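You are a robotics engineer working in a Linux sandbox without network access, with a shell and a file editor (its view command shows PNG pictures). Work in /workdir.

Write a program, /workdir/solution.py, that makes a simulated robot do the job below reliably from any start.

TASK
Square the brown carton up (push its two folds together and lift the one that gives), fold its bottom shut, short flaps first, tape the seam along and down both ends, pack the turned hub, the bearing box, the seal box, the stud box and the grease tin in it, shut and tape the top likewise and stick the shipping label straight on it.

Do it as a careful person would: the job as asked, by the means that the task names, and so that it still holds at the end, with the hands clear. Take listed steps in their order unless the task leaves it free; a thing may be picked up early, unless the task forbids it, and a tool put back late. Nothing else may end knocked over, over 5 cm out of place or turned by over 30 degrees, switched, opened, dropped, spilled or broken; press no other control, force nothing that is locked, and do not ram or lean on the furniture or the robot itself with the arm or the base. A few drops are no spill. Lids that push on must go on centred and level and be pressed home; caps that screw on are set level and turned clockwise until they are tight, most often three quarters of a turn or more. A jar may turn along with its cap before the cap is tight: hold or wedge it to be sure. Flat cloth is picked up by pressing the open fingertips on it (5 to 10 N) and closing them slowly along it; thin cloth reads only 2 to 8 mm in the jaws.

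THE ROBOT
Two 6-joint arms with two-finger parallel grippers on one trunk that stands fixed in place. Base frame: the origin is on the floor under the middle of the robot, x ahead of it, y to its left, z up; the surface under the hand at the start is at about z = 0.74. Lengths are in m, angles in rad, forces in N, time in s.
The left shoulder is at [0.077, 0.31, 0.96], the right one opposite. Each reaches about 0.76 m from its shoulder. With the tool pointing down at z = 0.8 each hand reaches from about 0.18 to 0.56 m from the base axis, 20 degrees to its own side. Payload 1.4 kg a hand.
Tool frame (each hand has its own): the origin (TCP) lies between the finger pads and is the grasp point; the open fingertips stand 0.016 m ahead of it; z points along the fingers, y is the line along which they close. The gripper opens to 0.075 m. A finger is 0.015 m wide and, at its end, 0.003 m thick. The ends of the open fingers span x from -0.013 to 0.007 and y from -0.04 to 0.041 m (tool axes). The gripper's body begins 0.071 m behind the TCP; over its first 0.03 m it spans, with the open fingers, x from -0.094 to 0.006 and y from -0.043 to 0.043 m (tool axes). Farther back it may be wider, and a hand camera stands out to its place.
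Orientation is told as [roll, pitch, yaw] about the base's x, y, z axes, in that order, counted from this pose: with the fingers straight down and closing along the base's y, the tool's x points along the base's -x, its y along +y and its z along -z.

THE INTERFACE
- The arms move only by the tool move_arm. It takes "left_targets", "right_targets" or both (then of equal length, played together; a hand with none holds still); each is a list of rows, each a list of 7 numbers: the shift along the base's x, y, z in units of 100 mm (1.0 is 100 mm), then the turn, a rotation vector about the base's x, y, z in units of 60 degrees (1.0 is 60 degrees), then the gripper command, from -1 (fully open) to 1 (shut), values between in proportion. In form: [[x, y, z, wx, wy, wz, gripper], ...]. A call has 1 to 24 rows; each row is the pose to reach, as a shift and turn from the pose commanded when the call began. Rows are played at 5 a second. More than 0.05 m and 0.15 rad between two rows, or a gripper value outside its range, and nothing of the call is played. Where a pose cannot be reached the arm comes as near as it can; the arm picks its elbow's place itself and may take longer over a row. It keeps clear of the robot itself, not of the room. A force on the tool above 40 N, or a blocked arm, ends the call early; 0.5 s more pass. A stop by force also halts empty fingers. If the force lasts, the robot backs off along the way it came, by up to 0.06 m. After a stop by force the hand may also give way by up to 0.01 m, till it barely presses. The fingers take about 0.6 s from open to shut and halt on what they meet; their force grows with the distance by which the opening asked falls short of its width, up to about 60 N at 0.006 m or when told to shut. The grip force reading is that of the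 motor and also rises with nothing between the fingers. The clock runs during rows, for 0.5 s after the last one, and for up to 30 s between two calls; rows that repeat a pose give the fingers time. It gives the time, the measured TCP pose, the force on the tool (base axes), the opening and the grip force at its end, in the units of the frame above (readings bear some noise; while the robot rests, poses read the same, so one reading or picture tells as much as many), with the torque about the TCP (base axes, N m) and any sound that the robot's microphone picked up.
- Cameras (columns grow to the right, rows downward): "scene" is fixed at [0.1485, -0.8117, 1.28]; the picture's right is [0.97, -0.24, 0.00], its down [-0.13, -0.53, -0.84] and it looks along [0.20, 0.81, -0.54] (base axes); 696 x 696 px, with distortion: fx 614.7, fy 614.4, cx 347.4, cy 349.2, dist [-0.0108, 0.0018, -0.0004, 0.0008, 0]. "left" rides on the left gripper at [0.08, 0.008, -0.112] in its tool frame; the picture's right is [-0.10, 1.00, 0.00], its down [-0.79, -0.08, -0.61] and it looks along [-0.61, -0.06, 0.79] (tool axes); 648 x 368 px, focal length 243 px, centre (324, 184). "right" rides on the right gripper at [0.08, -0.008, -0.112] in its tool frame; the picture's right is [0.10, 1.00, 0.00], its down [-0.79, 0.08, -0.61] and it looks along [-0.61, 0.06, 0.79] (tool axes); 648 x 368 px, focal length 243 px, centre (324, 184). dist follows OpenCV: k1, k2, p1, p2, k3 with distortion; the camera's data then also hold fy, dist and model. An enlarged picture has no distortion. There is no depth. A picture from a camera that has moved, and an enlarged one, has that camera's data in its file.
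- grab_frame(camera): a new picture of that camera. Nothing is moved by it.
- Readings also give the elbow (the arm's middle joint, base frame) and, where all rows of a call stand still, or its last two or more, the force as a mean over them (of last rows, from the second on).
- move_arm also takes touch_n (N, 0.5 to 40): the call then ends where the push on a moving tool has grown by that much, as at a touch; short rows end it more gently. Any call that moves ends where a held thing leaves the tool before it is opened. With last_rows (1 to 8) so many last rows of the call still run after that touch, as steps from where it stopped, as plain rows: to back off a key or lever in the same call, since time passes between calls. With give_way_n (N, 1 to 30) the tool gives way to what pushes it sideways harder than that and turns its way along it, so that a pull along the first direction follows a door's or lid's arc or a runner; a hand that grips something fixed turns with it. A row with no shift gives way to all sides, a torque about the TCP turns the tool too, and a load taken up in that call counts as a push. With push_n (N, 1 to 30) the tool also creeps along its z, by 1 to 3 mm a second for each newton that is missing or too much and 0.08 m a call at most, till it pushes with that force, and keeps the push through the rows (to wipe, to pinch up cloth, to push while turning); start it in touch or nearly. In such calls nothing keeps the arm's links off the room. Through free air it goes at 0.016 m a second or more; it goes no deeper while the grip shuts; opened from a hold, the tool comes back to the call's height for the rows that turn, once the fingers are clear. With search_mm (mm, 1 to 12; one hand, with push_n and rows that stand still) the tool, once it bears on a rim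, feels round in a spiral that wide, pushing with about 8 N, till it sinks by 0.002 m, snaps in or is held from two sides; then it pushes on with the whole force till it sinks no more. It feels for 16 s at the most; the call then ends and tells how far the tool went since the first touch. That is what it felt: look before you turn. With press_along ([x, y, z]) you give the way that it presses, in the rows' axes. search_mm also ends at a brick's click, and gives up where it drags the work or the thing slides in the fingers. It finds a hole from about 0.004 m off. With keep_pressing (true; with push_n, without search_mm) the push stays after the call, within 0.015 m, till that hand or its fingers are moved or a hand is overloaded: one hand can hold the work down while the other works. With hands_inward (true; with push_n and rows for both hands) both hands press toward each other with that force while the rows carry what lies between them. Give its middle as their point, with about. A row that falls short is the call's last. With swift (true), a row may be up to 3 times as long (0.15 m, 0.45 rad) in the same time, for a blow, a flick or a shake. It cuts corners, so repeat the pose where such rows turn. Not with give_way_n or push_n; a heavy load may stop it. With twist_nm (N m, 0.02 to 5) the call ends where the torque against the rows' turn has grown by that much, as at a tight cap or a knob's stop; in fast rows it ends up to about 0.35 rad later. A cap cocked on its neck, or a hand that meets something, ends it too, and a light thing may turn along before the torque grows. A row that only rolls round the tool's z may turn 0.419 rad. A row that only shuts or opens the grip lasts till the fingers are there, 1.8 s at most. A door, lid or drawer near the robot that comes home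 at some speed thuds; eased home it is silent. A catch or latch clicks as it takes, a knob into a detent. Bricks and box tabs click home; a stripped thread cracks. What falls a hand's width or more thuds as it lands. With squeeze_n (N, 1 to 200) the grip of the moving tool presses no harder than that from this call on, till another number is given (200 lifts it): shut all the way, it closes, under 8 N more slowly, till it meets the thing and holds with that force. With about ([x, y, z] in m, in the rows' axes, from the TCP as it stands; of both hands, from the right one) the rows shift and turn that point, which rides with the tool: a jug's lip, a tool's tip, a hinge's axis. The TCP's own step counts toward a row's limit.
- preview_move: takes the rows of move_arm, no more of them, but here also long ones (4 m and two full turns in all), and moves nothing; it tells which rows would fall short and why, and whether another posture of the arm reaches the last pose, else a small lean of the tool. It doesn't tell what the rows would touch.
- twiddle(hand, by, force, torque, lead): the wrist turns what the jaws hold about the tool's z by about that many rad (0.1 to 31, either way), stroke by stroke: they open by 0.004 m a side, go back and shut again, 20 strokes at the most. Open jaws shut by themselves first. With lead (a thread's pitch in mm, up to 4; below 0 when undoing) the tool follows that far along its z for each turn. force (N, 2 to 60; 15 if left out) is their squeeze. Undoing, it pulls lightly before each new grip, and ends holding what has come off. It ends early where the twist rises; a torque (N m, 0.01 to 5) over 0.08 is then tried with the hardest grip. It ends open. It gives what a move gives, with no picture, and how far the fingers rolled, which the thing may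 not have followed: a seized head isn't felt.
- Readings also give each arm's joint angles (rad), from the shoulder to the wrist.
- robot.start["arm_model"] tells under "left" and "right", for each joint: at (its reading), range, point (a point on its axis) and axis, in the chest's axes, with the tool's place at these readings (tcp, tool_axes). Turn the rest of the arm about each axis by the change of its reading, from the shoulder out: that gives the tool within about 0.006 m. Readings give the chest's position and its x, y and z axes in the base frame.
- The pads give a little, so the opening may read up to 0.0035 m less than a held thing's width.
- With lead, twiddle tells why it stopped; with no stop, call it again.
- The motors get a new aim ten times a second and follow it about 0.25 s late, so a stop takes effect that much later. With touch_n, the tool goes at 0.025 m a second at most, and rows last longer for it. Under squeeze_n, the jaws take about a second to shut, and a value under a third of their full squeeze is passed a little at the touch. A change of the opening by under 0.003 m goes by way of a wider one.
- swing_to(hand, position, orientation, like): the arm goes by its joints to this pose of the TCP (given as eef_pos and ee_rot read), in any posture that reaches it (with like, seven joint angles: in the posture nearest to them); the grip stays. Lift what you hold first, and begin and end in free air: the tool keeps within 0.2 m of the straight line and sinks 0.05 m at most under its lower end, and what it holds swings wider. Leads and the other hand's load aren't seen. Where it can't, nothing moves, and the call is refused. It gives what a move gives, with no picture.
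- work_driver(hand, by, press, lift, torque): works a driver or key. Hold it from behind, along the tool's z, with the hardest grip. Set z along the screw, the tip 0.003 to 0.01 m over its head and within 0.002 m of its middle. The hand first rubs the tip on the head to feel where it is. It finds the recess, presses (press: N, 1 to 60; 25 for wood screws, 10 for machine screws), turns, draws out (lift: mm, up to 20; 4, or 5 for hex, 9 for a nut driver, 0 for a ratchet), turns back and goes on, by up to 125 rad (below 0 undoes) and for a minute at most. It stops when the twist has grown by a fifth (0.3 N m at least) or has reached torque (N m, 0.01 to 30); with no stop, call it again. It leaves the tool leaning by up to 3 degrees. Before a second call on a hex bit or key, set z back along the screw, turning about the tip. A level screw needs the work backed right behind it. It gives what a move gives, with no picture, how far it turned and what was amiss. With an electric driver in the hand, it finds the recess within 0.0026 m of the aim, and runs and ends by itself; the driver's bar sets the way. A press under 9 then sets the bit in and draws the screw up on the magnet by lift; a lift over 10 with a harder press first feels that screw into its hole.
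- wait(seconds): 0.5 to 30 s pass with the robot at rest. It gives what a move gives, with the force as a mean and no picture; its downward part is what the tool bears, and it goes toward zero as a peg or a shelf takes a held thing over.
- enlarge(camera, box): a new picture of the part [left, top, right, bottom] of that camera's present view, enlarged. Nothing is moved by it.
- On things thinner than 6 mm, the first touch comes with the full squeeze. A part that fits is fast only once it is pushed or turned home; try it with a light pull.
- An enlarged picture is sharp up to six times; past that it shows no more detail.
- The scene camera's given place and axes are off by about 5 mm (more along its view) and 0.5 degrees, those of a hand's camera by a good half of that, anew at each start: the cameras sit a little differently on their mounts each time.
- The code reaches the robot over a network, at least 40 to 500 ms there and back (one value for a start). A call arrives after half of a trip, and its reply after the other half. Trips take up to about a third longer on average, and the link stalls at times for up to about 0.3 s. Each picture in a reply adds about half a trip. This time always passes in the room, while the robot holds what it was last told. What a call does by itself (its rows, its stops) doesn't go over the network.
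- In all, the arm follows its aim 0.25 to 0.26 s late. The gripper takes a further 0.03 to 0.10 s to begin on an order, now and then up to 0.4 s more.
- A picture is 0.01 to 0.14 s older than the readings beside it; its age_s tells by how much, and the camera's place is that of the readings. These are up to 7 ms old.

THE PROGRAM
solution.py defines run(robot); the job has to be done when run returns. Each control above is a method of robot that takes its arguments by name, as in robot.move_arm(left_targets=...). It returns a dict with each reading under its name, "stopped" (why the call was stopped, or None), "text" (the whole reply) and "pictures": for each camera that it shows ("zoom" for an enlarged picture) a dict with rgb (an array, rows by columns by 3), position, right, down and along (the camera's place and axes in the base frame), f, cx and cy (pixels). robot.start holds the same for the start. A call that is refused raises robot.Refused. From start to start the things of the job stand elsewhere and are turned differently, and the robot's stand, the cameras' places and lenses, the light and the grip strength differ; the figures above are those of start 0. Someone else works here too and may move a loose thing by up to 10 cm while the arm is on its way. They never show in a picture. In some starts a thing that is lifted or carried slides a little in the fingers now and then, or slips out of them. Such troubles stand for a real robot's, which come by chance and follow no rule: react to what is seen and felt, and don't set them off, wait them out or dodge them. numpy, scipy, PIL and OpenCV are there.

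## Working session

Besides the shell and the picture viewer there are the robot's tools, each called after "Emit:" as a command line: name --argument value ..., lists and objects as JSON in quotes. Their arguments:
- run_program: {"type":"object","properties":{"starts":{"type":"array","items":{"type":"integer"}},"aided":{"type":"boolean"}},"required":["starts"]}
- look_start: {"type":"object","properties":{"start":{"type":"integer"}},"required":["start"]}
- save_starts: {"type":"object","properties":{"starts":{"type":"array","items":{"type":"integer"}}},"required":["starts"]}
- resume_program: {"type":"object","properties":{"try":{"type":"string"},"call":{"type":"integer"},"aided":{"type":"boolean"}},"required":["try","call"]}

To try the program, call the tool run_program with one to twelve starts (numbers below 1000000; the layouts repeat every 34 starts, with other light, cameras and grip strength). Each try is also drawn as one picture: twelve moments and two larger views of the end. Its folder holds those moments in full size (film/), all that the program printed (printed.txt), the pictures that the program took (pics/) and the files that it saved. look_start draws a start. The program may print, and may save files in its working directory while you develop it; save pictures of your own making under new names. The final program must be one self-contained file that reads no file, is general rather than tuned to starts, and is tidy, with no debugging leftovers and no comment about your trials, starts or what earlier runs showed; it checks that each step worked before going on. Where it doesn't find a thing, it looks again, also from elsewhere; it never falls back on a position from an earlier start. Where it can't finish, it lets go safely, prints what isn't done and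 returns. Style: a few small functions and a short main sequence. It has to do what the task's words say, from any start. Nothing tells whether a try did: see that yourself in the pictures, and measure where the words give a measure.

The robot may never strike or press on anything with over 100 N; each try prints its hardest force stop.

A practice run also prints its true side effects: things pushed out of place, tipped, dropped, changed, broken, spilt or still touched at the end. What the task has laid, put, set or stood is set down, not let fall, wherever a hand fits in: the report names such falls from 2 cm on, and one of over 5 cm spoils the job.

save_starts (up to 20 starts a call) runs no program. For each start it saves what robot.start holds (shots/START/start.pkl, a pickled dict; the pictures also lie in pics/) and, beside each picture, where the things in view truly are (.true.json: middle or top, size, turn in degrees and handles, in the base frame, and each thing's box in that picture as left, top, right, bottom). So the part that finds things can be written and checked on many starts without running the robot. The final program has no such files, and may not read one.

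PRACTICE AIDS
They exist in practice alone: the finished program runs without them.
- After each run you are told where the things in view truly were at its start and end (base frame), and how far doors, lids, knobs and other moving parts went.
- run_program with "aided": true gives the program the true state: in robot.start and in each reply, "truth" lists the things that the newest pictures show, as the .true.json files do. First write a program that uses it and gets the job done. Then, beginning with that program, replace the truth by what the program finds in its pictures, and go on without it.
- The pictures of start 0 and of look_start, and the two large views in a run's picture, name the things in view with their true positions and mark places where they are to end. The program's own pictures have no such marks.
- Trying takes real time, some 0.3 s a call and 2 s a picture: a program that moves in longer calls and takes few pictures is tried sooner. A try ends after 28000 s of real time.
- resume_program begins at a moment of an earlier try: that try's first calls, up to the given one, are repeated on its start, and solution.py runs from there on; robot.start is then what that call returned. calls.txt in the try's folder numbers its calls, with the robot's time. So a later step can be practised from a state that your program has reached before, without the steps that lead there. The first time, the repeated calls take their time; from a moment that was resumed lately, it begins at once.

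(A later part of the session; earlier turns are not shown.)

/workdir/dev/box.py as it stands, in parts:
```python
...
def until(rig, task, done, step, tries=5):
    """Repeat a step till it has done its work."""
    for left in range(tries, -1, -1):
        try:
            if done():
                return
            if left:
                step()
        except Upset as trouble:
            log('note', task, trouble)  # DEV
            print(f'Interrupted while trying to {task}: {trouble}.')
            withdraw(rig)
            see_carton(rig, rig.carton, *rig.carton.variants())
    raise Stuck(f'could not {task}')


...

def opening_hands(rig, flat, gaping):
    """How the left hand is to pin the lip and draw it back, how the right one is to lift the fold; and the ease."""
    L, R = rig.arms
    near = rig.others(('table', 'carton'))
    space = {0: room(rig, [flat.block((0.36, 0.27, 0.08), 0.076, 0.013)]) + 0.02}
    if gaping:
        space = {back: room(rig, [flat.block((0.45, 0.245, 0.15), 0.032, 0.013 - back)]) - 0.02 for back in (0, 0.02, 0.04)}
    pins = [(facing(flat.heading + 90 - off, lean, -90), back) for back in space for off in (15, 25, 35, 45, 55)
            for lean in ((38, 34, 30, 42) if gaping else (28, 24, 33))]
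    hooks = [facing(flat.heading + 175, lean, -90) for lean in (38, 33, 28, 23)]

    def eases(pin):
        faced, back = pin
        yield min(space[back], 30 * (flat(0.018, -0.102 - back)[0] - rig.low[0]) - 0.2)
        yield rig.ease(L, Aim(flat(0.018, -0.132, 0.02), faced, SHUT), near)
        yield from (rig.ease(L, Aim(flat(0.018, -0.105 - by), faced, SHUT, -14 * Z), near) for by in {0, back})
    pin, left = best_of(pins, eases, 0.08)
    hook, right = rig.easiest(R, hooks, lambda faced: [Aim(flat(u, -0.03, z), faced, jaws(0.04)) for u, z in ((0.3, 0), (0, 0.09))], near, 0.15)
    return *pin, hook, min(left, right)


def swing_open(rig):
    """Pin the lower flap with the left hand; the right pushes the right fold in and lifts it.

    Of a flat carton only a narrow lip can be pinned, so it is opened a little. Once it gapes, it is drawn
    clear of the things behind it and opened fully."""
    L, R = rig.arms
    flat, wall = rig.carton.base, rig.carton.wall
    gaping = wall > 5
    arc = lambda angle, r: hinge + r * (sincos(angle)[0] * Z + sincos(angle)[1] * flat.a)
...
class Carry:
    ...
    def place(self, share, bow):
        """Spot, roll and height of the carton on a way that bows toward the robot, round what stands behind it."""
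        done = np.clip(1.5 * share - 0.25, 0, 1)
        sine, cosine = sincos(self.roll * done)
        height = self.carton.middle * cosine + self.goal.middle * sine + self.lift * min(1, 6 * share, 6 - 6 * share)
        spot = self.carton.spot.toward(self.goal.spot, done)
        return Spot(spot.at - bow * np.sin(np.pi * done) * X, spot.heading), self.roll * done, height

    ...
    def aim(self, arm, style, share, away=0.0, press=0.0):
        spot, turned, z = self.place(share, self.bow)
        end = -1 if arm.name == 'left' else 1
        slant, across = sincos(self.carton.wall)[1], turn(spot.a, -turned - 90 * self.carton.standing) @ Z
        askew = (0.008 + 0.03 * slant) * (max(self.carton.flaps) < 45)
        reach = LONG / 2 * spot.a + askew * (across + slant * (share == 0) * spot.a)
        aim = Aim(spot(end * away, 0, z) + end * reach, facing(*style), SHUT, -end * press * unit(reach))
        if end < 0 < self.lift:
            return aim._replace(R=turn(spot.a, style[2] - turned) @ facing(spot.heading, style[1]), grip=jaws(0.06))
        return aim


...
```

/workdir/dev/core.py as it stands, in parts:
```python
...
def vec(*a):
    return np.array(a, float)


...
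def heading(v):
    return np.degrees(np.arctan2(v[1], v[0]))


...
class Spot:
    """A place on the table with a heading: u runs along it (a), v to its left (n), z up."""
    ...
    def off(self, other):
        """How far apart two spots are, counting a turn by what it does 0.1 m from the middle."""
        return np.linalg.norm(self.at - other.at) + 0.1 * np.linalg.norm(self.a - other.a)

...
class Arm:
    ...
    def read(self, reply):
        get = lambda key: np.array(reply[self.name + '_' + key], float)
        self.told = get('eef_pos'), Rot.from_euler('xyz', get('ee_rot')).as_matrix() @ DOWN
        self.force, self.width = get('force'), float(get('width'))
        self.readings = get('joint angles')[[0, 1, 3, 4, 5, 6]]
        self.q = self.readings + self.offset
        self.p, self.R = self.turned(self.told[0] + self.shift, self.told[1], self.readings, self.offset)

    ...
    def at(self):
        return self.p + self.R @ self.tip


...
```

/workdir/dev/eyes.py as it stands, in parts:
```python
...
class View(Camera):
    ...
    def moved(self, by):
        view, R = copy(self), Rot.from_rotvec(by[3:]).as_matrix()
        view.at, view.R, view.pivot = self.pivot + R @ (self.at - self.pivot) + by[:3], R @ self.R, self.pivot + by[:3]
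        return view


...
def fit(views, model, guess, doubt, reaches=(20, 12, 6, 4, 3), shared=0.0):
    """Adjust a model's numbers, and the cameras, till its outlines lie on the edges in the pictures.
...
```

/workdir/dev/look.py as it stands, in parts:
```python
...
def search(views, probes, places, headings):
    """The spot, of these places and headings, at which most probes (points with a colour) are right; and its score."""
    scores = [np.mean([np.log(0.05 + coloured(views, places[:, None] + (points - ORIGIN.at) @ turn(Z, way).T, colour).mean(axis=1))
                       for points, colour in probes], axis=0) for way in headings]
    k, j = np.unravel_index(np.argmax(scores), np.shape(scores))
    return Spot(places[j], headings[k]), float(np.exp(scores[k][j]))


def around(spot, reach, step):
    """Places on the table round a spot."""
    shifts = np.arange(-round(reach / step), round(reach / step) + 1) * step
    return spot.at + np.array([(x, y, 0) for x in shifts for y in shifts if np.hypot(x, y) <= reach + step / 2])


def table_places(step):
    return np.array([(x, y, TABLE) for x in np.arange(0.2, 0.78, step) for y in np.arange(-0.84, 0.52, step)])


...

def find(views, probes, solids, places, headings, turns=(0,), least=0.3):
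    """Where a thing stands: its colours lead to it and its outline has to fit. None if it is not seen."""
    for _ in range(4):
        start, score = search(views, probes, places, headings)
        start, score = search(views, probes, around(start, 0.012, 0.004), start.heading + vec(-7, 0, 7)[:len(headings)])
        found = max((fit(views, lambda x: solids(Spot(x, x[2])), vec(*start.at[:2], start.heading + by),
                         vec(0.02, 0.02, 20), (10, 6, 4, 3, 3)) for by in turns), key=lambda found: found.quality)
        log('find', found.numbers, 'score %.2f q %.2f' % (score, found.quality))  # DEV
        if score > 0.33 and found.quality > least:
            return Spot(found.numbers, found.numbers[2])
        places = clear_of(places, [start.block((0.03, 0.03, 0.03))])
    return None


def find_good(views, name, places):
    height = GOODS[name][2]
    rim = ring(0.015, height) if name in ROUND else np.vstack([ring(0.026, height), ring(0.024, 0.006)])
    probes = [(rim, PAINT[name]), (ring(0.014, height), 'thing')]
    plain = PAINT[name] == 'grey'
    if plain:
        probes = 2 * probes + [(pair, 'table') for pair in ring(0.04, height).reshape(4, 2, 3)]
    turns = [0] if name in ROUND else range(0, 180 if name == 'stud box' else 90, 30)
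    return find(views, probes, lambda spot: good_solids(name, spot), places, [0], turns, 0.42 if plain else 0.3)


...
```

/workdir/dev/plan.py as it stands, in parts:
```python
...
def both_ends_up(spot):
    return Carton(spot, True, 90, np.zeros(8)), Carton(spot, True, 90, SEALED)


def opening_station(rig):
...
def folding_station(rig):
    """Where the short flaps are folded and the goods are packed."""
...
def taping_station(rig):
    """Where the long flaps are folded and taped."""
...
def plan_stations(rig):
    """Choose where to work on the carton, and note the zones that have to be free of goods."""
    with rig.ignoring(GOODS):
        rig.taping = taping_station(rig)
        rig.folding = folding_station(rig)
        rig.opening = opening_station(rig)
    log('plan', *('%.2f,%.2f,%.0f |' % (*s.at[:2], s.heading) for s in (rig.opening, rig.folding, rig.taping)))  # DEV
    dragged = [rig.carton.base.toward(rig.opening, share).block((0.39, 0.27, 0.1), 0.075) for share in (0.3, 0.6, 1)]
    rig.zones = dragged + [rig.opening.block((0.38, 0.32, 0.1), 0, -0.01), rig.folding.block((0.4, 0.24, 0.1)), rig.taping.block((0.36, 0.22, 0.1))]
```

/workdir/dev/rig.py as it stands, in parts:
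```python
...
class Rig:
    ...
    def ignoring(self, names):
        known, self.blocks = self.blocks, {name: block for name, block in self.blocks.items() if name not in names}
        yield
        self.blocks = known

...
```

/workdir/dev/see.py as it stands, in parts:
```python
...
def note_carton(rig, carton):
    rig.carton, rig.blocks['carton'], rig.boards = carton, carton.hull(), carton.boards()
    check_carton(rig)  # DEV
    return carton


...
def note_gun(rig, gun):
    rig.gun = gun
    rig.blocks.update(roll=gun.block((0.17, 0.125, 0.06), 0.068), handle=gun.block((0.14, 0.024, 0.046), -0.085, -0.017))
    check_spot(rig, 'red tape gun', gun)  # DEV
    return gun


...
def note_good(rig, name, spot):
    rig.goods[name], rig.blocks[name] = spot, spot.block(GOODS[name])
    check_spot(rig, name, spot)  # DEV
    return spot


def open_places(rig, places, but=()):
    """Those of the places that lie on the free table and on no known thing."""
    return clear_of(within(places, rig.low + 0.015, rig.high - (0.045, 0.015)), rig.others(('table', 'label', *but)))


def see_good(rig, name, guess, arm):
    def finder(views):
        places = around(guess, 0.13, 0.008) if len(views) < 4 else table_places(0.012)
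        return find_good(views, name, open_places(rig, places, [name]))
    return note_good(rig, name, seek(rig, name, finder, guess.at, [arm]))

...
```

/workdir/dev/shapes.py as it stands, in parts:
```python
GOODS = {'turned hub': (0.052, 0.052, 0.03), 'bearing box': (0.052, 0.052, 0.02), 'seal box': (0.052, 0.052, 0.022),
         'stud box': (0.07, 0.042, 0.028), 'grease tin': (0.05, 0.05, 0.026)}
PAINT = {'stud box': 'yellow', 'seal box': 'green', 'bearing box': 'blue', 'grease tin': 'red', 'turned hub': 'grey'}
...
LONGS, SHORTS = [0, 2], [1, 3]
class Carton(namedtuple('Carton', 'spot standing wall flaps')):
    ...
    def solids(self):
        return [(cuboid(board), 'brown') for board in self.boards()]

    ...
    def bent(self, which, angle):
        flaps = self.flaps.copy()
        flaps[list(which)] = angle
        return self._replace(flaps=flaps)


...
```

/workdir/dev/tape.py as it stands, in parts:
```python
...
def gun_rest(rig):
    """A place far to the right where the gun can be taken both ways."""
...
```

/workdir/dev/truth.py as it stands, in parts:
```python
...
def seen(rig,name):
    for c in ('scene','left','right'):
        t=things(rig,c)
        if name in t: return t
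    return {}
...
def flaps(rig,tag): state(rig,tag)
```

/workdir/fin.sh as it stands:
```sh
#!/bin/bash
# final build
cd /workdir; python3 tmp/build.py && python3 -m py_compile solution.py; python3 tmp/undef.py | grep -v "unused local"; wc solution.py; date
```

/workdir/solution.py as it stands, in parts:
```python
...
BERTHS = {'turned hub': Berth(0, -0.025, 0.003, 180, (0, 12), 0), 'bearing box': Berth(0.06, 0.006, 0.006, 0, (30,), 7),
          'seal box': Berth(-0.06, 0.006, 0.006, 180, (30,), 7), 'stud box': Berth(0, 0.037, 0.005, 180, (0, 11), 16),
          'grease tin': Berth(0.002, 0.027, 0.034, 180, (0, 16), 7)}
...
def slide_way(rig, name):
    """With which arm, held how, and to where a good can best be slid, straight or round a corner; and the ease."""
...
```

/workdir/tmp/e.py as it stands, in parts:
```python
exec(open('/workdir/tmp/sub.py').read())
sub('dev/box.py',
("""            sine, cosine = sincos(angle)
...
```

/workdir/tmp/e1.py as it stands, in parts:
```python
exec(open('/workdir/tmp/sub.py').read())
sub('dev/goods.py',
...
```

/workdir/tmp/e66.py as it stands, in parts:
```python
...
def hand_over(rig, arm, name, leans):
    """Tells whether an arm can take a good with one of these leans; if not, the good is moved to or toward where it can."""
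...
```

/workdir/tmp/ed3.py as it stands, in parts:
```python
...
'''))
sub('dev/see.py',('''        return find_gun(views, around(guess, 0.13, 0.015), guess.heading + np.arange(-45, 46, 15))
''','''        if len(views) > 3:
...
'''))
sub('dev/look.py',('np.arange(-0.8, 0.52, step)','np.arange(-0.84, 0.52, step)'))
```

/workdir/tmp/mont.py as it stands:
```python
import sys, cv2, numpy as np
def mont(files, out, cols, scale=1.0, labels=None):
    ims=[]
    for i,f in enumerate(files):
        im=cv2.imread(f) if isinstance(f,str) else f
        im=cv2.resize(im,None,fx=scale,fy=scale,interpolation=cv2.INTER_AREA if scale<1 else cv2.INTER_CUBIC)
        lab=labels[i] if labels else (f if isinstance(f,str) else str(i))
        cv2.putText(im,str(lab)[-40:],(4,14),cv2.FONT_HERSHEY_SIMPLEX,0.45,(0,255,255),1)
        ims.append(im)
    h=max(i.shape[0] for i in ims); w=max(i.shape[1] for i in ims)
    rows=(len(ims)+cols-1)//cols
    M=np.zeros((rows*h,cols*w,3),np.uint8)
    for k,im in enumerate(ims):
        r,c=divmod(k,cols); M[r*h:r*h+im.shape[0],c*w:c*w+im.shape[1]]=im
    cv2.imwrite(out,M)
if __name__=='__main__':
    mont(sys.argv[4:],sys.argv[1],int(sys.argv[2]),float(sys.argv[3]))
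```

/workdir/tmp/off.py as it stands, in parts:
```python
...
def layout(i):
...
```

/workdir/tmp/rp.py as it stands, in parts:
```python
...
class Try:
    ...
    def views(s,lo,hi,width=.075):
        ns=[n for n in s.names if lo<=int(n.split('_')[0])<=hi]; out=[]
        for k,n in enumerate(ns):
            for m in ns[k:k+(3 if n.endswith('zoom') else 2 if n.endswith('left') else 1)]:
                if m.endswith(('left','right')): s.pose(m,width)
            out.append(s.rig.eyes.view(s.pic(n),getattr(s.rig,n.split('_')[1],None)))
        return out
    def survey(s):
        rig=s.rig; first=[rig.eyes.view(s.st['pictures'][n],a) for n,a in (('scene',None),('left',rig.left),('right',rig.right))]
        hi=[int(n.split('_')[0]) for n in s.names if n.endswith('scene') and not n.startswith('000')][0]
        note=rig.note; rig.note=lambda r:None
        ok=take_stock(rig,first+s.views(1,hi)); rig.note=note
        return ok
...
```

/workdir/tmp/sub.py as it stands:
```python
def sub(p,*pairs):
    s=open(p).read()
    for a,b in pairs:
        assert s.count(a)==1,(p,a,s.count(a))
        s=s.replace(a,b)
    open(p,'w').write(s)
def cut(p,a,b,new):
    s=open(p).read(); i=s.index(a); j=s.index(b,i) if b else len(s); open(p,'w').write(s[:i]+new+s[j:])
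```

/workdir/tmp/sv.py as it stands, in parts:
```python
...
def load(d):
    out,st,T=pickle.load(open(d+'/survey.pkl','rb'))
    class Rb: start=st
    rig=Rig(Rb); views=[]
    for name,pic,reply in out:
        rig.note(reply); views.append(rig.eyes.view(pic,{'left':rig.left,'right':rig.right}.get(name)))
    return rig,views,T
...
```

```bash
cd /workdir; cat > tmp/r343.py <<'EOF'
exec(open('/workdir/tmp/rp.py').read())
T=Try('075',343); rig=T.rig; print(T.survey(),rig.low,rig.high)
rig.gun_rest=gun_rest(rig); note_gun(rig,rig.gun_rest); plan_stations(rig); rig.zones=[]
note_carton(rig,both_ends_up(rig.folding)[1].bent(SHORTS,-45))
for k in GOODS: rig.blocks.pop(k)
A=T.views(524,545); B=T.views(546,566); C=T.views(522,523)
VERB=True
for k in list(PAINT)[:4]:
    s=find_good(A,k,open_places(rig,table_places(0.012),[k])); note_good(rig,k,s); print(k,s.at,s.heading)
name='turned hub'
for V in (C,A,B):
    print('strict'); print(find_good(V,name,open_places(rig,table_places(0.012),[name])))
    print('open'); print(find_good(V,name,open_places(rig,table_places(0.012),GOODS)))
pickle.dump({k:(v.at,v.heading) for k,v in rig.goods.items()},open('tmp/g343.pkl','wb'))
EOF
OMP_NUM_THREADS=1 python3 tmp/r343.py; python3 tmp/mont.py tmp/m.png 2 1 runs/075_start343/pics/52[236]_*.png runs/075_start343/pics/539_left.png
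```

```text
table [ 0.318 -0.95 ] [0.678 0.35 ]
True [ 0.318 -0.95 ] [0.678 0.35 ]
plan 0.47,-0.17,-90 | 0.45,-0.17,-75 | 0.46,-0.16,-42 |
find [ 0.506  0.157 -1.099] score 0.68 q 0.57
stud box [0.506 0.157 0.74 ] -1.0987220002915592
find [ 0.623  0.172 40.799] score 0.64 q 0.66
seal box [0.623 0.172 0.74 ] 40.7987353369445
find [  0.449   0.239 -34.63 ] score 0.59 q 0.70
bearing box [0.449 0.239 0.74 ] -34.63033060092052
find [ 0.386  0.179 -9.405] score 0.99 q 0.87
grease tin [0.386 0.179 0.74 ] -9.405317373204593
strict
find [ 0.431  0.262 -6.344] score 0.64 q 0.15
find [ 0.436  0.294 -6.315] score 0.58 q 0.25
find [ 0.352  0.267 -7.39 ] score 0.57 q 0.00
find [ 0.381  0.3   -7.072] score 0.53 q 0.00
None
open
find [ 0.431  0.262 -6.344] score 0.64 q 0.15
find [ 0.436  0.294 -6.315] score 0.58 q 0.25
find [ 0.352  0.267 -7.39 ] score 0.57 q 0.00
find [ 0.381  0.3   -7.072] score 0.53 q 0.00
None
strict
find [ 0.435  0.295 -8.746] score 0.75 q 0.40
find [ 0.435  0.294 -6.357] score 0.65 q 0.40
find [ 0.596 -0.749 -7.757] score 0.52 q 0.19
find [ 0.577 -0.703 -5.02 ] score 0.48 q 0.20
None
open
find [ 0.435  0.295 -8.746] score 0.75 q 0.40
find [ 0.449  0.239 -8.213] score 0.72 q 0.43
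<__main__.Spot object at 0x7f6402122040>
strict
find [ 0.436  0.296 -8.116] score 0.76 q 0.41
find [ 0.431  0.274 -7.477] score 0.66 q 0.21
find [ 0.635 -0.534 -6.688] score 0.53 q 0.11
find [ 0.35   0.263 -6.898] score 0.50 q 0.00
None
open
find [ 0.436  0.296 -8.116] score 0.76 q 0.41
find [ 0.451  0.239 -7.862] score 0.72 q 0.41
find [ 0.617  0.174 -6.342] score 0.71 q 0.27
find [ 0.527  0.156 -7.853] score 0.72 q 0.35
None
```

View /workdir/tmp/m.png

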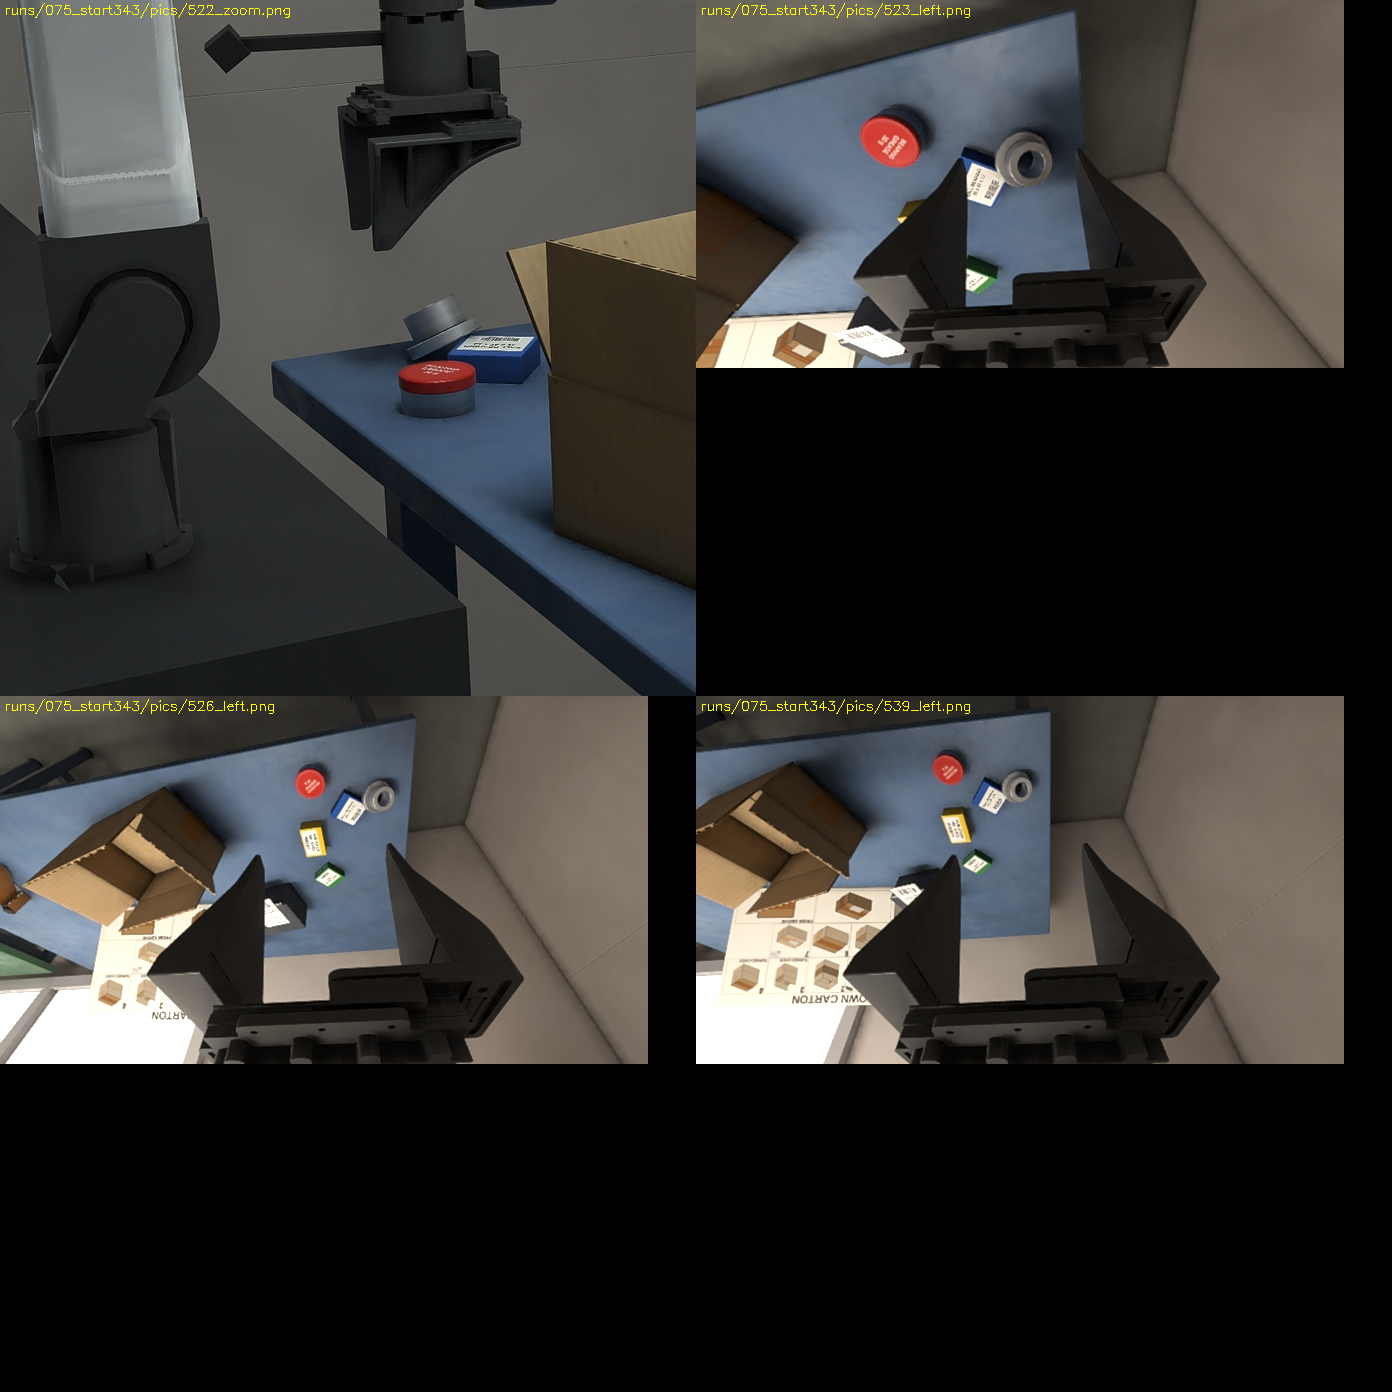

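```bash
cd /workdir; cat > tmp/e2.py <<'EOF'
exec(open('/workdir/tmp/sub.py').read())
sub('dev/look.py',
('''def find(views, probes, solids, places, headings, turns=(0,), least=0.3):
    """Where a thing stands: its colours lead to it and its outline has to fit. None if it is not seen."""
    for _ in range(4):
        start, score = search(views, probes, places, headings)
        start, score = search(views, probes, around(start, 0.012, 0.004), start.heading + vec(-7, 0, 7)[:len(headings)])
        found = max((fit(views, lambda x: solids(Spot(x, x[2])), vec(*start.at[:2], start.heading + by),
                         vec(0.02, 0.02, 20), (10, 6, 4, 3, 3)) for by in turns), key=lambda found: found.quality)
''','''def tipped(solids, spot, tilt=()):
    """A thing's solids at a spot, tipped about x and y if a tilt is given; the lowest corner keeps its height."""
    if not len(tilt):
        return solids(spot)
    pivot, R = spot(0, 0, 0.02), Rot.from_rotvec(np.radians([*tilt, 0])).as_matrix()
    parts = [(points, pivot + (points - pivot) @ R.T, colour) for points, colour in solids(spot)]
    rise = parts[0][0][:, 2].min() - parts[0][1][:, 2].min()
    return [(points + rise * Z, colour) for _, points, colour in parts]


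def find(views, probes, solids, places, headings, turns=(0,), least=0.3, tilts=((),)):
    """Where a thing stands: its colours lead to it and its outline has to fit. None if it is not seen."""
    for _ in range(4):
        start, score = search(views, probes, places, headings)
        start, score = search(views, probes, around(start, 0.012, 0.004), start.heading + vec(-7, 0, 7)[:len(headings)])
        found = max((fit(views, lambda x: tipped(solids, Spot(x, x[2]), x[3:]), vec(*start.at[:2], start.heading + by, *tilt),
                         vec(0.02, 0.02, 20, *[15] * len(tilt)), (10, 6, 4, 3, 3)) for by in turns for tilt in tilts), key=lambda found: found.quality)
'''),
('''def find_good(views, name, places):
''','''def find_good(views, name, places, leaning=False):
'''),
('''places, [0], turns, 0.42 if plain else 0.3)
''','''places, [0], turns, 0.42 if plain else 0.3,
                ((20, 0), (0, 20), (-20, 0), (0, -20)) if leaning else ((),))
'''))
sub('dev/see.py',
('''        places = around(guess, 0.13, 0.008) if len(views) < 4 else table_places(0.012)
        return find_good(views, name, open_places(rig, places, [name]))
''','''        places = open_places(rig, around(guess, 0.13, 0.008) if len(views) < 4 else table_places(0.012), [name])
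        return find_good(views, name, places) or find_good(views, name, places, leaning=True)
'''))
EOF
python3 tmp/e2.py; sed -n 1,30p tmp/off.py; sed -i 's/^for V in.*/for V in (C,A,B):/; /strict/d; s/^    print(.open.).*/    t=time.time(); print(find_good(V,name,open_places(rig,table_places(0.012),[name]),True),time.time()-t)/' tmp/r343.py; cat mk.sh; OMP_NUM_THREADS=1 python3 tmp/r343.py
```

```text
import sys,pickle,os,json,time,glob
for f in ('core','eyes','rig','shapes','look','see')+tuple(os.environ.get('PARTS','box tape goods label plan').split()): exec(open('/workdir/dev/%s.py'%f).read())
np.set_printoptions(precision=3,suppress=True,linewidth=200)
log=check_carton=check_spot=lambda *a:None
def wrap(d,p): return (d+p/2)%p-p/2
EDGES=[.22,.22,.37,.32,.27,.32,.32,.27,.32,.22,.27,.27,.27,.22,.22,.32,.22,.32,.27,.22,.32,.22,.32,.27,.32,.32,.27,.27,.32,.32,.32,.27,.27,.27]
import re,collections
KNOWN={}
for _d in sorted(glob.glob('/workdir/runs/0[5-9]*_start*')):
    try: _m=re.findall(r'^table \[(.*)\] \[(.*)\]',open(_d+'/trace.txt').read(),re.M)
    except OSError: continue
    if _m: KNOWN[int(_d.split('start')[1])%34]=[float(x) for x in (_m[-1][0]+' '+_m[-1][1]).split()]
for _i,_v in KNOWN.items(): EDGES[_i]=_v[0]
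def truth(i):
    T={}
    for c in ('scene','left','right'): T.update({v['name']:v for v in json.load(open('/workdir/shots/%d/pics/000_%s.true.json'%(i,c)))['things']})
    for d in glob.glob('/workdir/runs/047_start%d/survey.pkl'%(i+34)): T.update(pickle.load(open(d,'rb'))[2])
    return T
def layout(i):
    st=pickle.load(open('/workdir/shots/%d/start.pkl'%i,'rb'))
    class Rb: start=st
    rig=Rig(Rb); T=truth(i); rig.goods={}; e=EDGES[i]
    if 'brown carton' in T: c=T['brown carton']; base=Spot(c['centre'],c['yaw'])
    else:
        c=T['brown carton back wall']['centre']; base=Spot((c[0],c[1]+.15),-90)
    note_carton(rig,flat_carton(base))
    g=T.get('red tape gun'); note_gun(rig,Spot(g['centre'],g['yaw']) if g else Spot((base.at[0]+.04,base.at[1]-.39),5)); rig.gun_home=rig.gun
    l=T['shipping label']; note_label(rig,Spot(l['centre'],wrap(l['yaw']+90,180)))
    for k in GOODS:
        if k in T: note_good(rig,k,Spot(T[k]['centre'],T[k]['yaw']))
#!/bin/bash
# usage: mk.sh [main part]  (dev build; default dev_run.py)
cd /workdir/dev; cat core.py eyes.py rig.py shapes.py look.py see.py dbg.py box.py tape.py goods.py label.py plan.py main.py ${1:-dev_run.py} > ../solution.py; python3 -m py_compile ../solution.py && python3 -m pyflakes ../solution.py 2>/dev/null | grep undefined; date
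table [ 0.318 -0.95 ] [0.678 0.35 ]
True [ 0.318 -0.95 ] [0.678 0.35 ]
plan 0.47,-0.17,-90 | 0.45,-0.17,-75 | 0.46,-0.16,-42 |
find [ 0.506  0.157 -1.099] score 0.68 q 0.57
stud box [0.506 0.157 0.74 ] -1.0987220002915592
find [ 0.623  0.172 40.799] score 0.64 q 0.66
seal box [0.623 0.172 0.74 ] 40.7987353369445
find [  0.449   0.239 -34.63 ] score 0.59 q 0.70
bearing box [0.449 0.239 0.74 ] -34.63033060092052
find [ 0.386  0.179 -9.405] score 0.99 q 0.87
grease tin [0.386 0.179 0.74 ] -9.405317373204593
find [  0.428   0.261 -10.523  -0.808 -14.115] score 0.64 q 0.21
find [  0.425   0.299  -7.662 -23.742  -0.292] score 0.58 q 0.33
find [ 0.371  0.262 -6.784  0.201 23.652] score 0.57 q 0.03
find [  0.381   0.313  -6.659 -16.614   0.434] score 0.53 q 0.15
None 0.694267749786377
find [  0.43    0.294  -7.284 -16.308  -8.118] score 0.75 q 0.50
<__main__.Spot object at 0x7f7ce35060b0> 0.6667346954345703
find [  0.431   0.295  -6.309 -17.859 -11.568] score 0.76 q 0.47
<__main__.Spot object at 0x7f7ce35060b0> 0.7208287715911865
```

```bash
cd /workdir; cat > tmp/e3.py <<'EOF'
exec(open('/workdir/tmp/sub.py').read())
sub('dev/see.py',
('''        places = open_places(rig, around(guess, 0.13, 0.008) if len(views) < 4 else table_places(0.012), [name])
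        return''','''        if len(views) < 4:
            return find_good(views, name, open_places(rig, around(guess, 0.13, 0.008), [name]))
        places = open_places(rig, table_places(0.012), [name])
        return'''))
sub('dev/box.py',
("        askew = (0.008 + 0.03 * slant) * (max(self.carton.flaps) < 45)\n","        askew = (0.008 + 0.03 * slant) * (max(min(self.carton.flaps[SHORTS]), self.carton.flaps[4]) < 45)\n"))
EOF
python3 tmp/e3.py; cat > tmp/r343b.py <<'EOF'
exec(open('/workdir/tmp/rp.py').read())
T=Try('075',343); rig=T.rig; T.survey()
rig.gun_rest=gun_rest(rig); note_gun(rig,rig.gun_rest); plan_stations(rig); rig.zones=[]
note_carton(rig,both_ends_up(rig.folding)[1].bent(SHORTS,-45))
for k,v in pickle.load(open('tmp/g343.pkl','rb')).items(): note_good(rig,k,Spot(*v))
name='turned hub'; note_good(rig,name,Spot((.43,.294),0))
take_good=lambda rig,arm,name,spot,lean: print('take',arm.name,name,spot.at,spot.heading,lean) or setattr(rig,'nm',name)
set_down=lambda rig,arm,place: print('place',place.at,place.heading) or note_good(rig,rig.nm,place)
slide_good=lambda rig,name: print('slide',slide_way(rig,name))
for _ in range(3): print(hand_over(rig,rig.right,name,BERTHS[name].leans))
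EOF
cat > tmp/p7.py <<'EOF'
exec(open('tmp/off.py').read())
import multiprocessing as mp
src=open('dev/box.py').read(); src=src[src.index('def opening_hands'):src.index('def swing_open')]
def one(i):
    out=[]
    rig=layout(i); rig.rest=gun_rest(rig); note_gun(rig,rig.rest)
    with rig.ignoring(GOODS):
        rig.taping = taping_station(rig); rig.folding = folding_station(rig)
        for offs in ('(15, 25, 35, 45, 55)','(15, 25, 35, 45, 55)[:5-gaping]'):
            exec(src.replace('(15, 25, 35, 45, 55)',offs),globals())
            s=opening_station(rig); r=[opening_hands(rig,s.moved(0,v),g) for g,v in ((False,0),(True,.014),(True,.024))]
            out.append('%.2f,%.2f,%.0f '%(*s.at[:2],s.heading)+' '.join('off%.0f l%.0f b%.2f e%.2f'%(s.heading+90-heading(p[:,2]),np.degrees(np.arccos(-p[2,2])),b,e) for p,b,h,e in r))
    return '%d %s'%(i,' || '.join(out))
if __name__=='__main__':
    with mp.Pool(2) as p:
        for r in p.imap(one,list(map(int,sys.argv[1:]))): print(r.replace('0.','.'),flush=True)
EOF
OMP_NUM_THREADS=1 python3 tmp/r343b.py; time OMP_NUM_THREADS=1 python3 tmp/p7.py 4 6 9 18 22 24 2 3
```

```text
table [ 0.318 -0.95 ] [0.678 0.35 ]
plan 0.47,-0.17,-90 | 0.45,-0.17,-75 | 0.46,-0.16,-42 |
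move left turned hub 0 0.1
take left turned hub [0.43  0.294 0.74 ] 80.0 0
place [0.38 0.04 0.74] 386.73570458892846
False
True
True
4 .41,-.31,-110 off55 l28 b.00 e-.00 off55 l30 b.02 e.00 off45 l38 b.02 e-.07 || .45,-.31,-120 off15 l33 b.00 e-.01 off15 l38 b.02 e.07 off25 l38 b.04 e.07
6 .47,-.25,-110 off15 l33 b.00 e.08 off15 l38 b.04 e-.00 off15 l38 b.04 e-.00 || .47,-.25,-110 off15 l33 b.00 e.08 off15 l38 b.04 e-.00 off15 l38 b.04 e-.00
9 .39,-.23,-80 off55 l24 b.00 e-.03 off45 l30 b.00 e-.01 off45 l30 b.02 e-.10 || .39,-.23,-80 off55 l24 b.00 e-.03 off45 l30 b.00 e-.01 off45 l30 b.02 e-.10
18 .51,-.29,-120 off15 l33 b.00 e-.03 off15 l38 b.04 e.08 off15 l42 b.04 e.03 || .51,-.29,-120 off15 l33 b.00 e-.03 off15 l38 b.04 e.08 off15 l42 b.04 e.03
22 .48,-.31,-110 off35 l33 b.00 e-.10 off25 l38 b.04 e-.14 off25 l42 b.04 e-.14 || .48,-.31,-110 off35 l33 b.00 e-.10 off25 l38 b.04 e-.14 off25 l42 b.04 e-.14
24 .51,-.29,-120 off15 l33 b.00 e-.03 off15 l38 b.02 e-.03 off15 l38 b.02 e-.03 || .51,-.29,-120 off15 l33 b.00 e-.03 off15 l38 b.02 e-.03 off15 l38 b.02 e-.03
2 .52,-.23,-110 off15 l33 b.00 e.08 off15 l38 b.00 e.03 off15 l38 b.04 e.01 || .52,-.23,-110 off15 l33 b.00 e.08 off15 l38 b.00 e.03 off15 l38 b.04 e.01
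3 .47,-.17,-90 off15 l33 b.00 e.08 off15 l38 b.04 e.08 off15 l38 b.04 e.08 || .47,-.17,-90 off15 l33 b.00 e.08 off15 l38 b.04 e.08 off15 l38 b.04 e.08
real	1m16.376s
user	2m15.899s
sys	0m0.127s
```

```bash
cd /workdir; cat > tmp/e4.py <<'EOF'
exec(open('/workdir/tmp/sub.py').read())
sub('dev/box.py',("for off in (15, 25, 35, 45, 55)\n","for off in range(15, 46 if gaping else 56, 10)\n"))
EOF
python3 tmp/e4.py; ./fin.sh; (OMP_NUM_THREADS=1 python3 tmp/t3.py final | tail -5) & (OMP_NUM_THREADS=1 python3 tmp/t6.py | tail -5); wait; cat tmp/t3.py | head -60
```

```text
unused ['run']
  2507  15407 122193 solution.py
{'stud box': array([0.5  , 0.005]), 'seal box': array([0.383, 0.081]), 'bearing box': array([ 0.408, -0.05 ]), 'grease tin': array([0.466, 0.126]), 'turned hub': array([0.558, 0.139])} [ 0.53628078 -0.66874079  0.74      ] [ 0.59342489 -0.03448445  0.74      ] [ 0.46524581 -0.32296908  0.74      ] 9.36341381072998
[ 0.468 -0.29   0.74 ] [ 0.448 -0.21   0.74 ] [ 0.458 -0.2    0.74 ]
   cmd left 0.07
   cmd left 0.075
   cmd left 0.065
label ok
flare ok
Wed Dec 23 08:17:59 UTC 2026
exec(open('/workdir/tmp/c1.py').read())
exec(open('/workdir/dev/main.py').read())
# dry run of the changed motion code with a fake robot that goes where it is told
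shot=lambda *a:None; last_pic=lambda:''; true_pitch=lambda *a:''; in_box=lambda *a:''; TRUTH={}
def fake(rig):
    def play(aims,**o):
        for a,v in aims.items():
            worst=0
            for x in v:
                x=a.reachable(x); c=a.command(x); worst=max(worst,np.linalg.norm(c[0]-a.tool(x)[0]))
            a.aim=a.reachable(v[-1]); a.p,a.R=a.tool(a.aim); a.q=a.solve(a.p,a.R)[0]; a.width=WIDTH[0]
            if worst>.06: print('   cmd',a.name,round(worst,3))
    rig.play=play
    rig.robot.wait=lambda **k:None
    rig.robot.Refused=KeyError
    rig.eyes.hand=lambda *a:None; rig.eyes.close_up=lambda *a:None
    return rig
WIDTH=[.02]
see_good=lambda rig,n,g,a: note_good(rig,n,g); see_carton=lambda rig,*g: note_carton(rig,g[0] if g else rig.carton)
see_gun=lambda rig,g: note_gun(rig,g); gun_droop=lambda rig:0
log=lambda *a: print(*a) if a[0] in('hook','move','note','gun tow') else None
if len(sys.argv)>1: exec(open("/workdir/solution.py").read()); see_good=lambda rig,n,g,a: note_good(rig,n,g); see_carton=lambda rig,*g: note_carton(rig,g[0] if g else rig.carton); see_gun=lambda rig,g: note_gun(rig,g); gun_droop=lambda rig:0
rig=fake(ck(327,'square')); print(rig.carton.wall)
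plan_stations(rig); print(rig.opening.at,rig.opening.heading)
drag_flat(rig,rig.opening); swing_open(rig); print(rig.carton.wall); 
rig.floors=(TABLE+.003,TABLE)
swing_open(rig); print(rig.carton.wall)
rig=fake(ck(312,'tape'))
aligned=lambda v,s:v
res=iter([.5,1,1,.5,1,1]+[1]*9); taped_share=lambda *a: next(res)
fold_longs=lambda rig:None
_h=hold_flaps
def hold_flaps(rig): print('hold'); _h(rig)
tape(rig); print('taped',list(res))
rig=fake(ck(328,'room')); rig.gun_rest=gun_rest(rig); note_gun(rig,rig.gun_rest); plan_stations(rig)
_tg=take_good
def take_good(rig,arm,name,*a): WIDTH[0]=girth(name); _tg(rig,arm,name,*a)
_lg=lower_good; fails=[1]
def lower_good(rig,arm,aim,over):
    r=_lg(rig,arm,aim,over)
    if fails: fails.pop(); return False
    return r
stow(rig); print('stowed',{k:v.at[:2].round(2) for k,v in rig.goods.items()})
rig=fake(ck(312,'pack'))
pack(rig); print('packed',rig.goods)
let_go(rig); print('ok')
rig=fake(ck(312,'label')); see_label=lambda rig,g:g; see_held_label=lambda rig,g,z:g; see_laid_label=lambda rig:rig.carton.spot.moved(0,LABEL_BERTH)
stick_label(rig); put_gun_back(rig); print('label ok')
rig=fake(ck(312,'short2')); flare(rig); print('flare ok')
```

```bash
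cd /workdir; for d in runs/0[5-7]*_start*; do f=$d/trace.txt; [ -f $f ] || f=$d/printed.txt; n=$(grep -c "left the tool" $f); s=$(grep -h -i "^Stopped\|^stuck" $d/printed.txt $f | head -1 | cut -c1-70); if [ "$n" != 0 ]; then echo "$(basename $d) $(grep -h 'left the tool' $f | sed 's/stopped in row//; s/: the held.*//; s/Interrupted while trying to//; s/^note //' | cut -c1-50 | tr '\n' ';') $s"; fi; done | tail -70; ls -d runs/0[5-7]*_start* | wc -l
```

```text
059_start68 R t612 at 495,-681,886 e 27,38,48 d -3,-4,7 F 0,1,;move the tape gun  22 (right hand); 
060_start68 R t49 at 509,-697,875 e 37,22,37 d -1,-1,-3 F 0,2,;move the tape gun  12 (right hand); 
060_start93 L t228 at 353,-184,754 e 1,3,5 d 1,-2,0 F 1,-3,-1 ;R t228 at 425,-305,874 e -12,-134,40 d 0,1,1 F -3,;square the carton up  4 (right hand); 
062_start102 R t1412 at 497,-717,835 e -89,-150,-3 d -1,-1,21 F;move the tape gun  1 (right hand); 
064_start183 R t495 at 556,-450,994 e 87,272,82 d -26,-5,45 F 1;move the tape gun  14 (right hand);R t663 at 318,-21,1007 e -68,160,58 d 14,-5,-40 F ;pack the turned hub  8 (right hand); 
064_start188 R t567 at 553,-332,1031 e 9,-31,22 d 28,23,-29 F -;tape the seam  19 (right hand); 
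064_start190 L t176 at 504,-56,840 e 99,-326,12 d -1,-1,21 F 0,;move the stud box aside  3 (left hand); 
065_start211 R t680 at 384,-484,980 e 0,-10,14 d -6,-2,4 F -1,0;move the tape gun  24 (right hand); 
065_start212 L t129 at 409,-13,829 e 29,-173,0 d 0,0,-9 F -1,0,;move the turned hub aside  1 (left hand); 
067_start210 L t81 at 390,-39,816 e 10,-259,-2 d 0,0,-109 F 0,1;move the stud box aside  2 (left hand);L t222 at 592,-170,828 e 2,-2,4 d 0,-1,0 F 3,-2,0 ;move the bearing box aside  3 (left hand); 
067_start230 R t759 at 541,-602,927 e 110,-160,32 d 45,36,-72 F;tape the seam  8 (right hand); 
067_start237 R t868 at 340,62,816 e -105,227,-127 d 3,16,-53 F ;pack the stud box  1 (right hand); 
068_start238 L t94 at 430,9,827 e 50,-171,-1 d 0,0,31 F -1,0,-1;move the turned hub aside  1 (left hand);R t448 at 402,-375,987 e -110,-48,112 d 15,20,-18 ;tape the seam  8 (right hand); 
068_start254 R t404 at 419,-462,973 e 63,-17,59 d 22,17,-29 F 2;tape the seam  18 (right hand); 
068_start255 L t99 at 424,85,815 e 4,-115,-3 d 0,0,-4 F 0,1,1 w;move the bearing box aside  2 (left hand); 
068_start265 L t592 at 361,360,1017 e 0,-1,0 d 0,0,0 F 0,1,-1 w;L t908 at 321,300,825 e -1,0,-3 d 0,0,0 F 0,0,-1 w;pack the turned hub  3 (left hand);L t1160 at 426,153,814 e 0,-1,-4 d 0,0,0 F 0,-1,0 ;pack the stud box  3 (left hand);L t1241 at 362,39,820 e 2,-1,2 d -1,-1,0 F 0,0,0 w;pack the grease tin  8 (left hand); 
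072_start272 R t675 at 425,108,821 e 14,224,-122 d 4,7,-73 F -1;pack the seal box  1 (right hand); 
072_start274 L t1094 at 439,276,815 e -1,216,-3 d 0,0,-14 F 0,0;pack the bearing box  1 (left hand); 
072_start284 R t874 at 340,20,813 e -1,-1,-5 d 0,0,0 F 0,0,0 w0;pack the grease tin  3 (right hand); 
072_start288 R t739 at 303,41,943 e -77,123,-52 d -6,-7,75 F 0,;pack the bearing box  10 (right hand);R t1208 at 452,-351,946 e 4,-7,45 d 22,17,-26 F -1;tape the seam  20 (right hand); 
074_start309 L t159 at 508,89,832 e 128,-211,3 d 0,0,66 F -3,1,;move the turned hub aside  3 (left hand);L t1028 at 441,204,822 e 41,144,4 d 0,0,30 F -2,1,;pack the bearing box  3 (left hand); 
074_start328 L t716 at 517,157,833 e 117,137,4 d -1,-1,29 F 3,0;pack the turned hub  4 (left hand); 
074_start334 L t926 at 434,148,816 e 54,108,-2 d 0,0,-47 F -2,0;pack the stud box  3 (left hand); 
075_start343  pack the turned hub:  3 (left hand); Stopped: the turned hub is not to be seen. Not done: pack the goods, f
075_start346  move the turned hub aside:  1 (left hand); 
075_start350  move the grease tin aside:  3 (left hand); move the grease tin aside:  3 (left hand); pack the bearing box:  2 (right hand); 
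120
```

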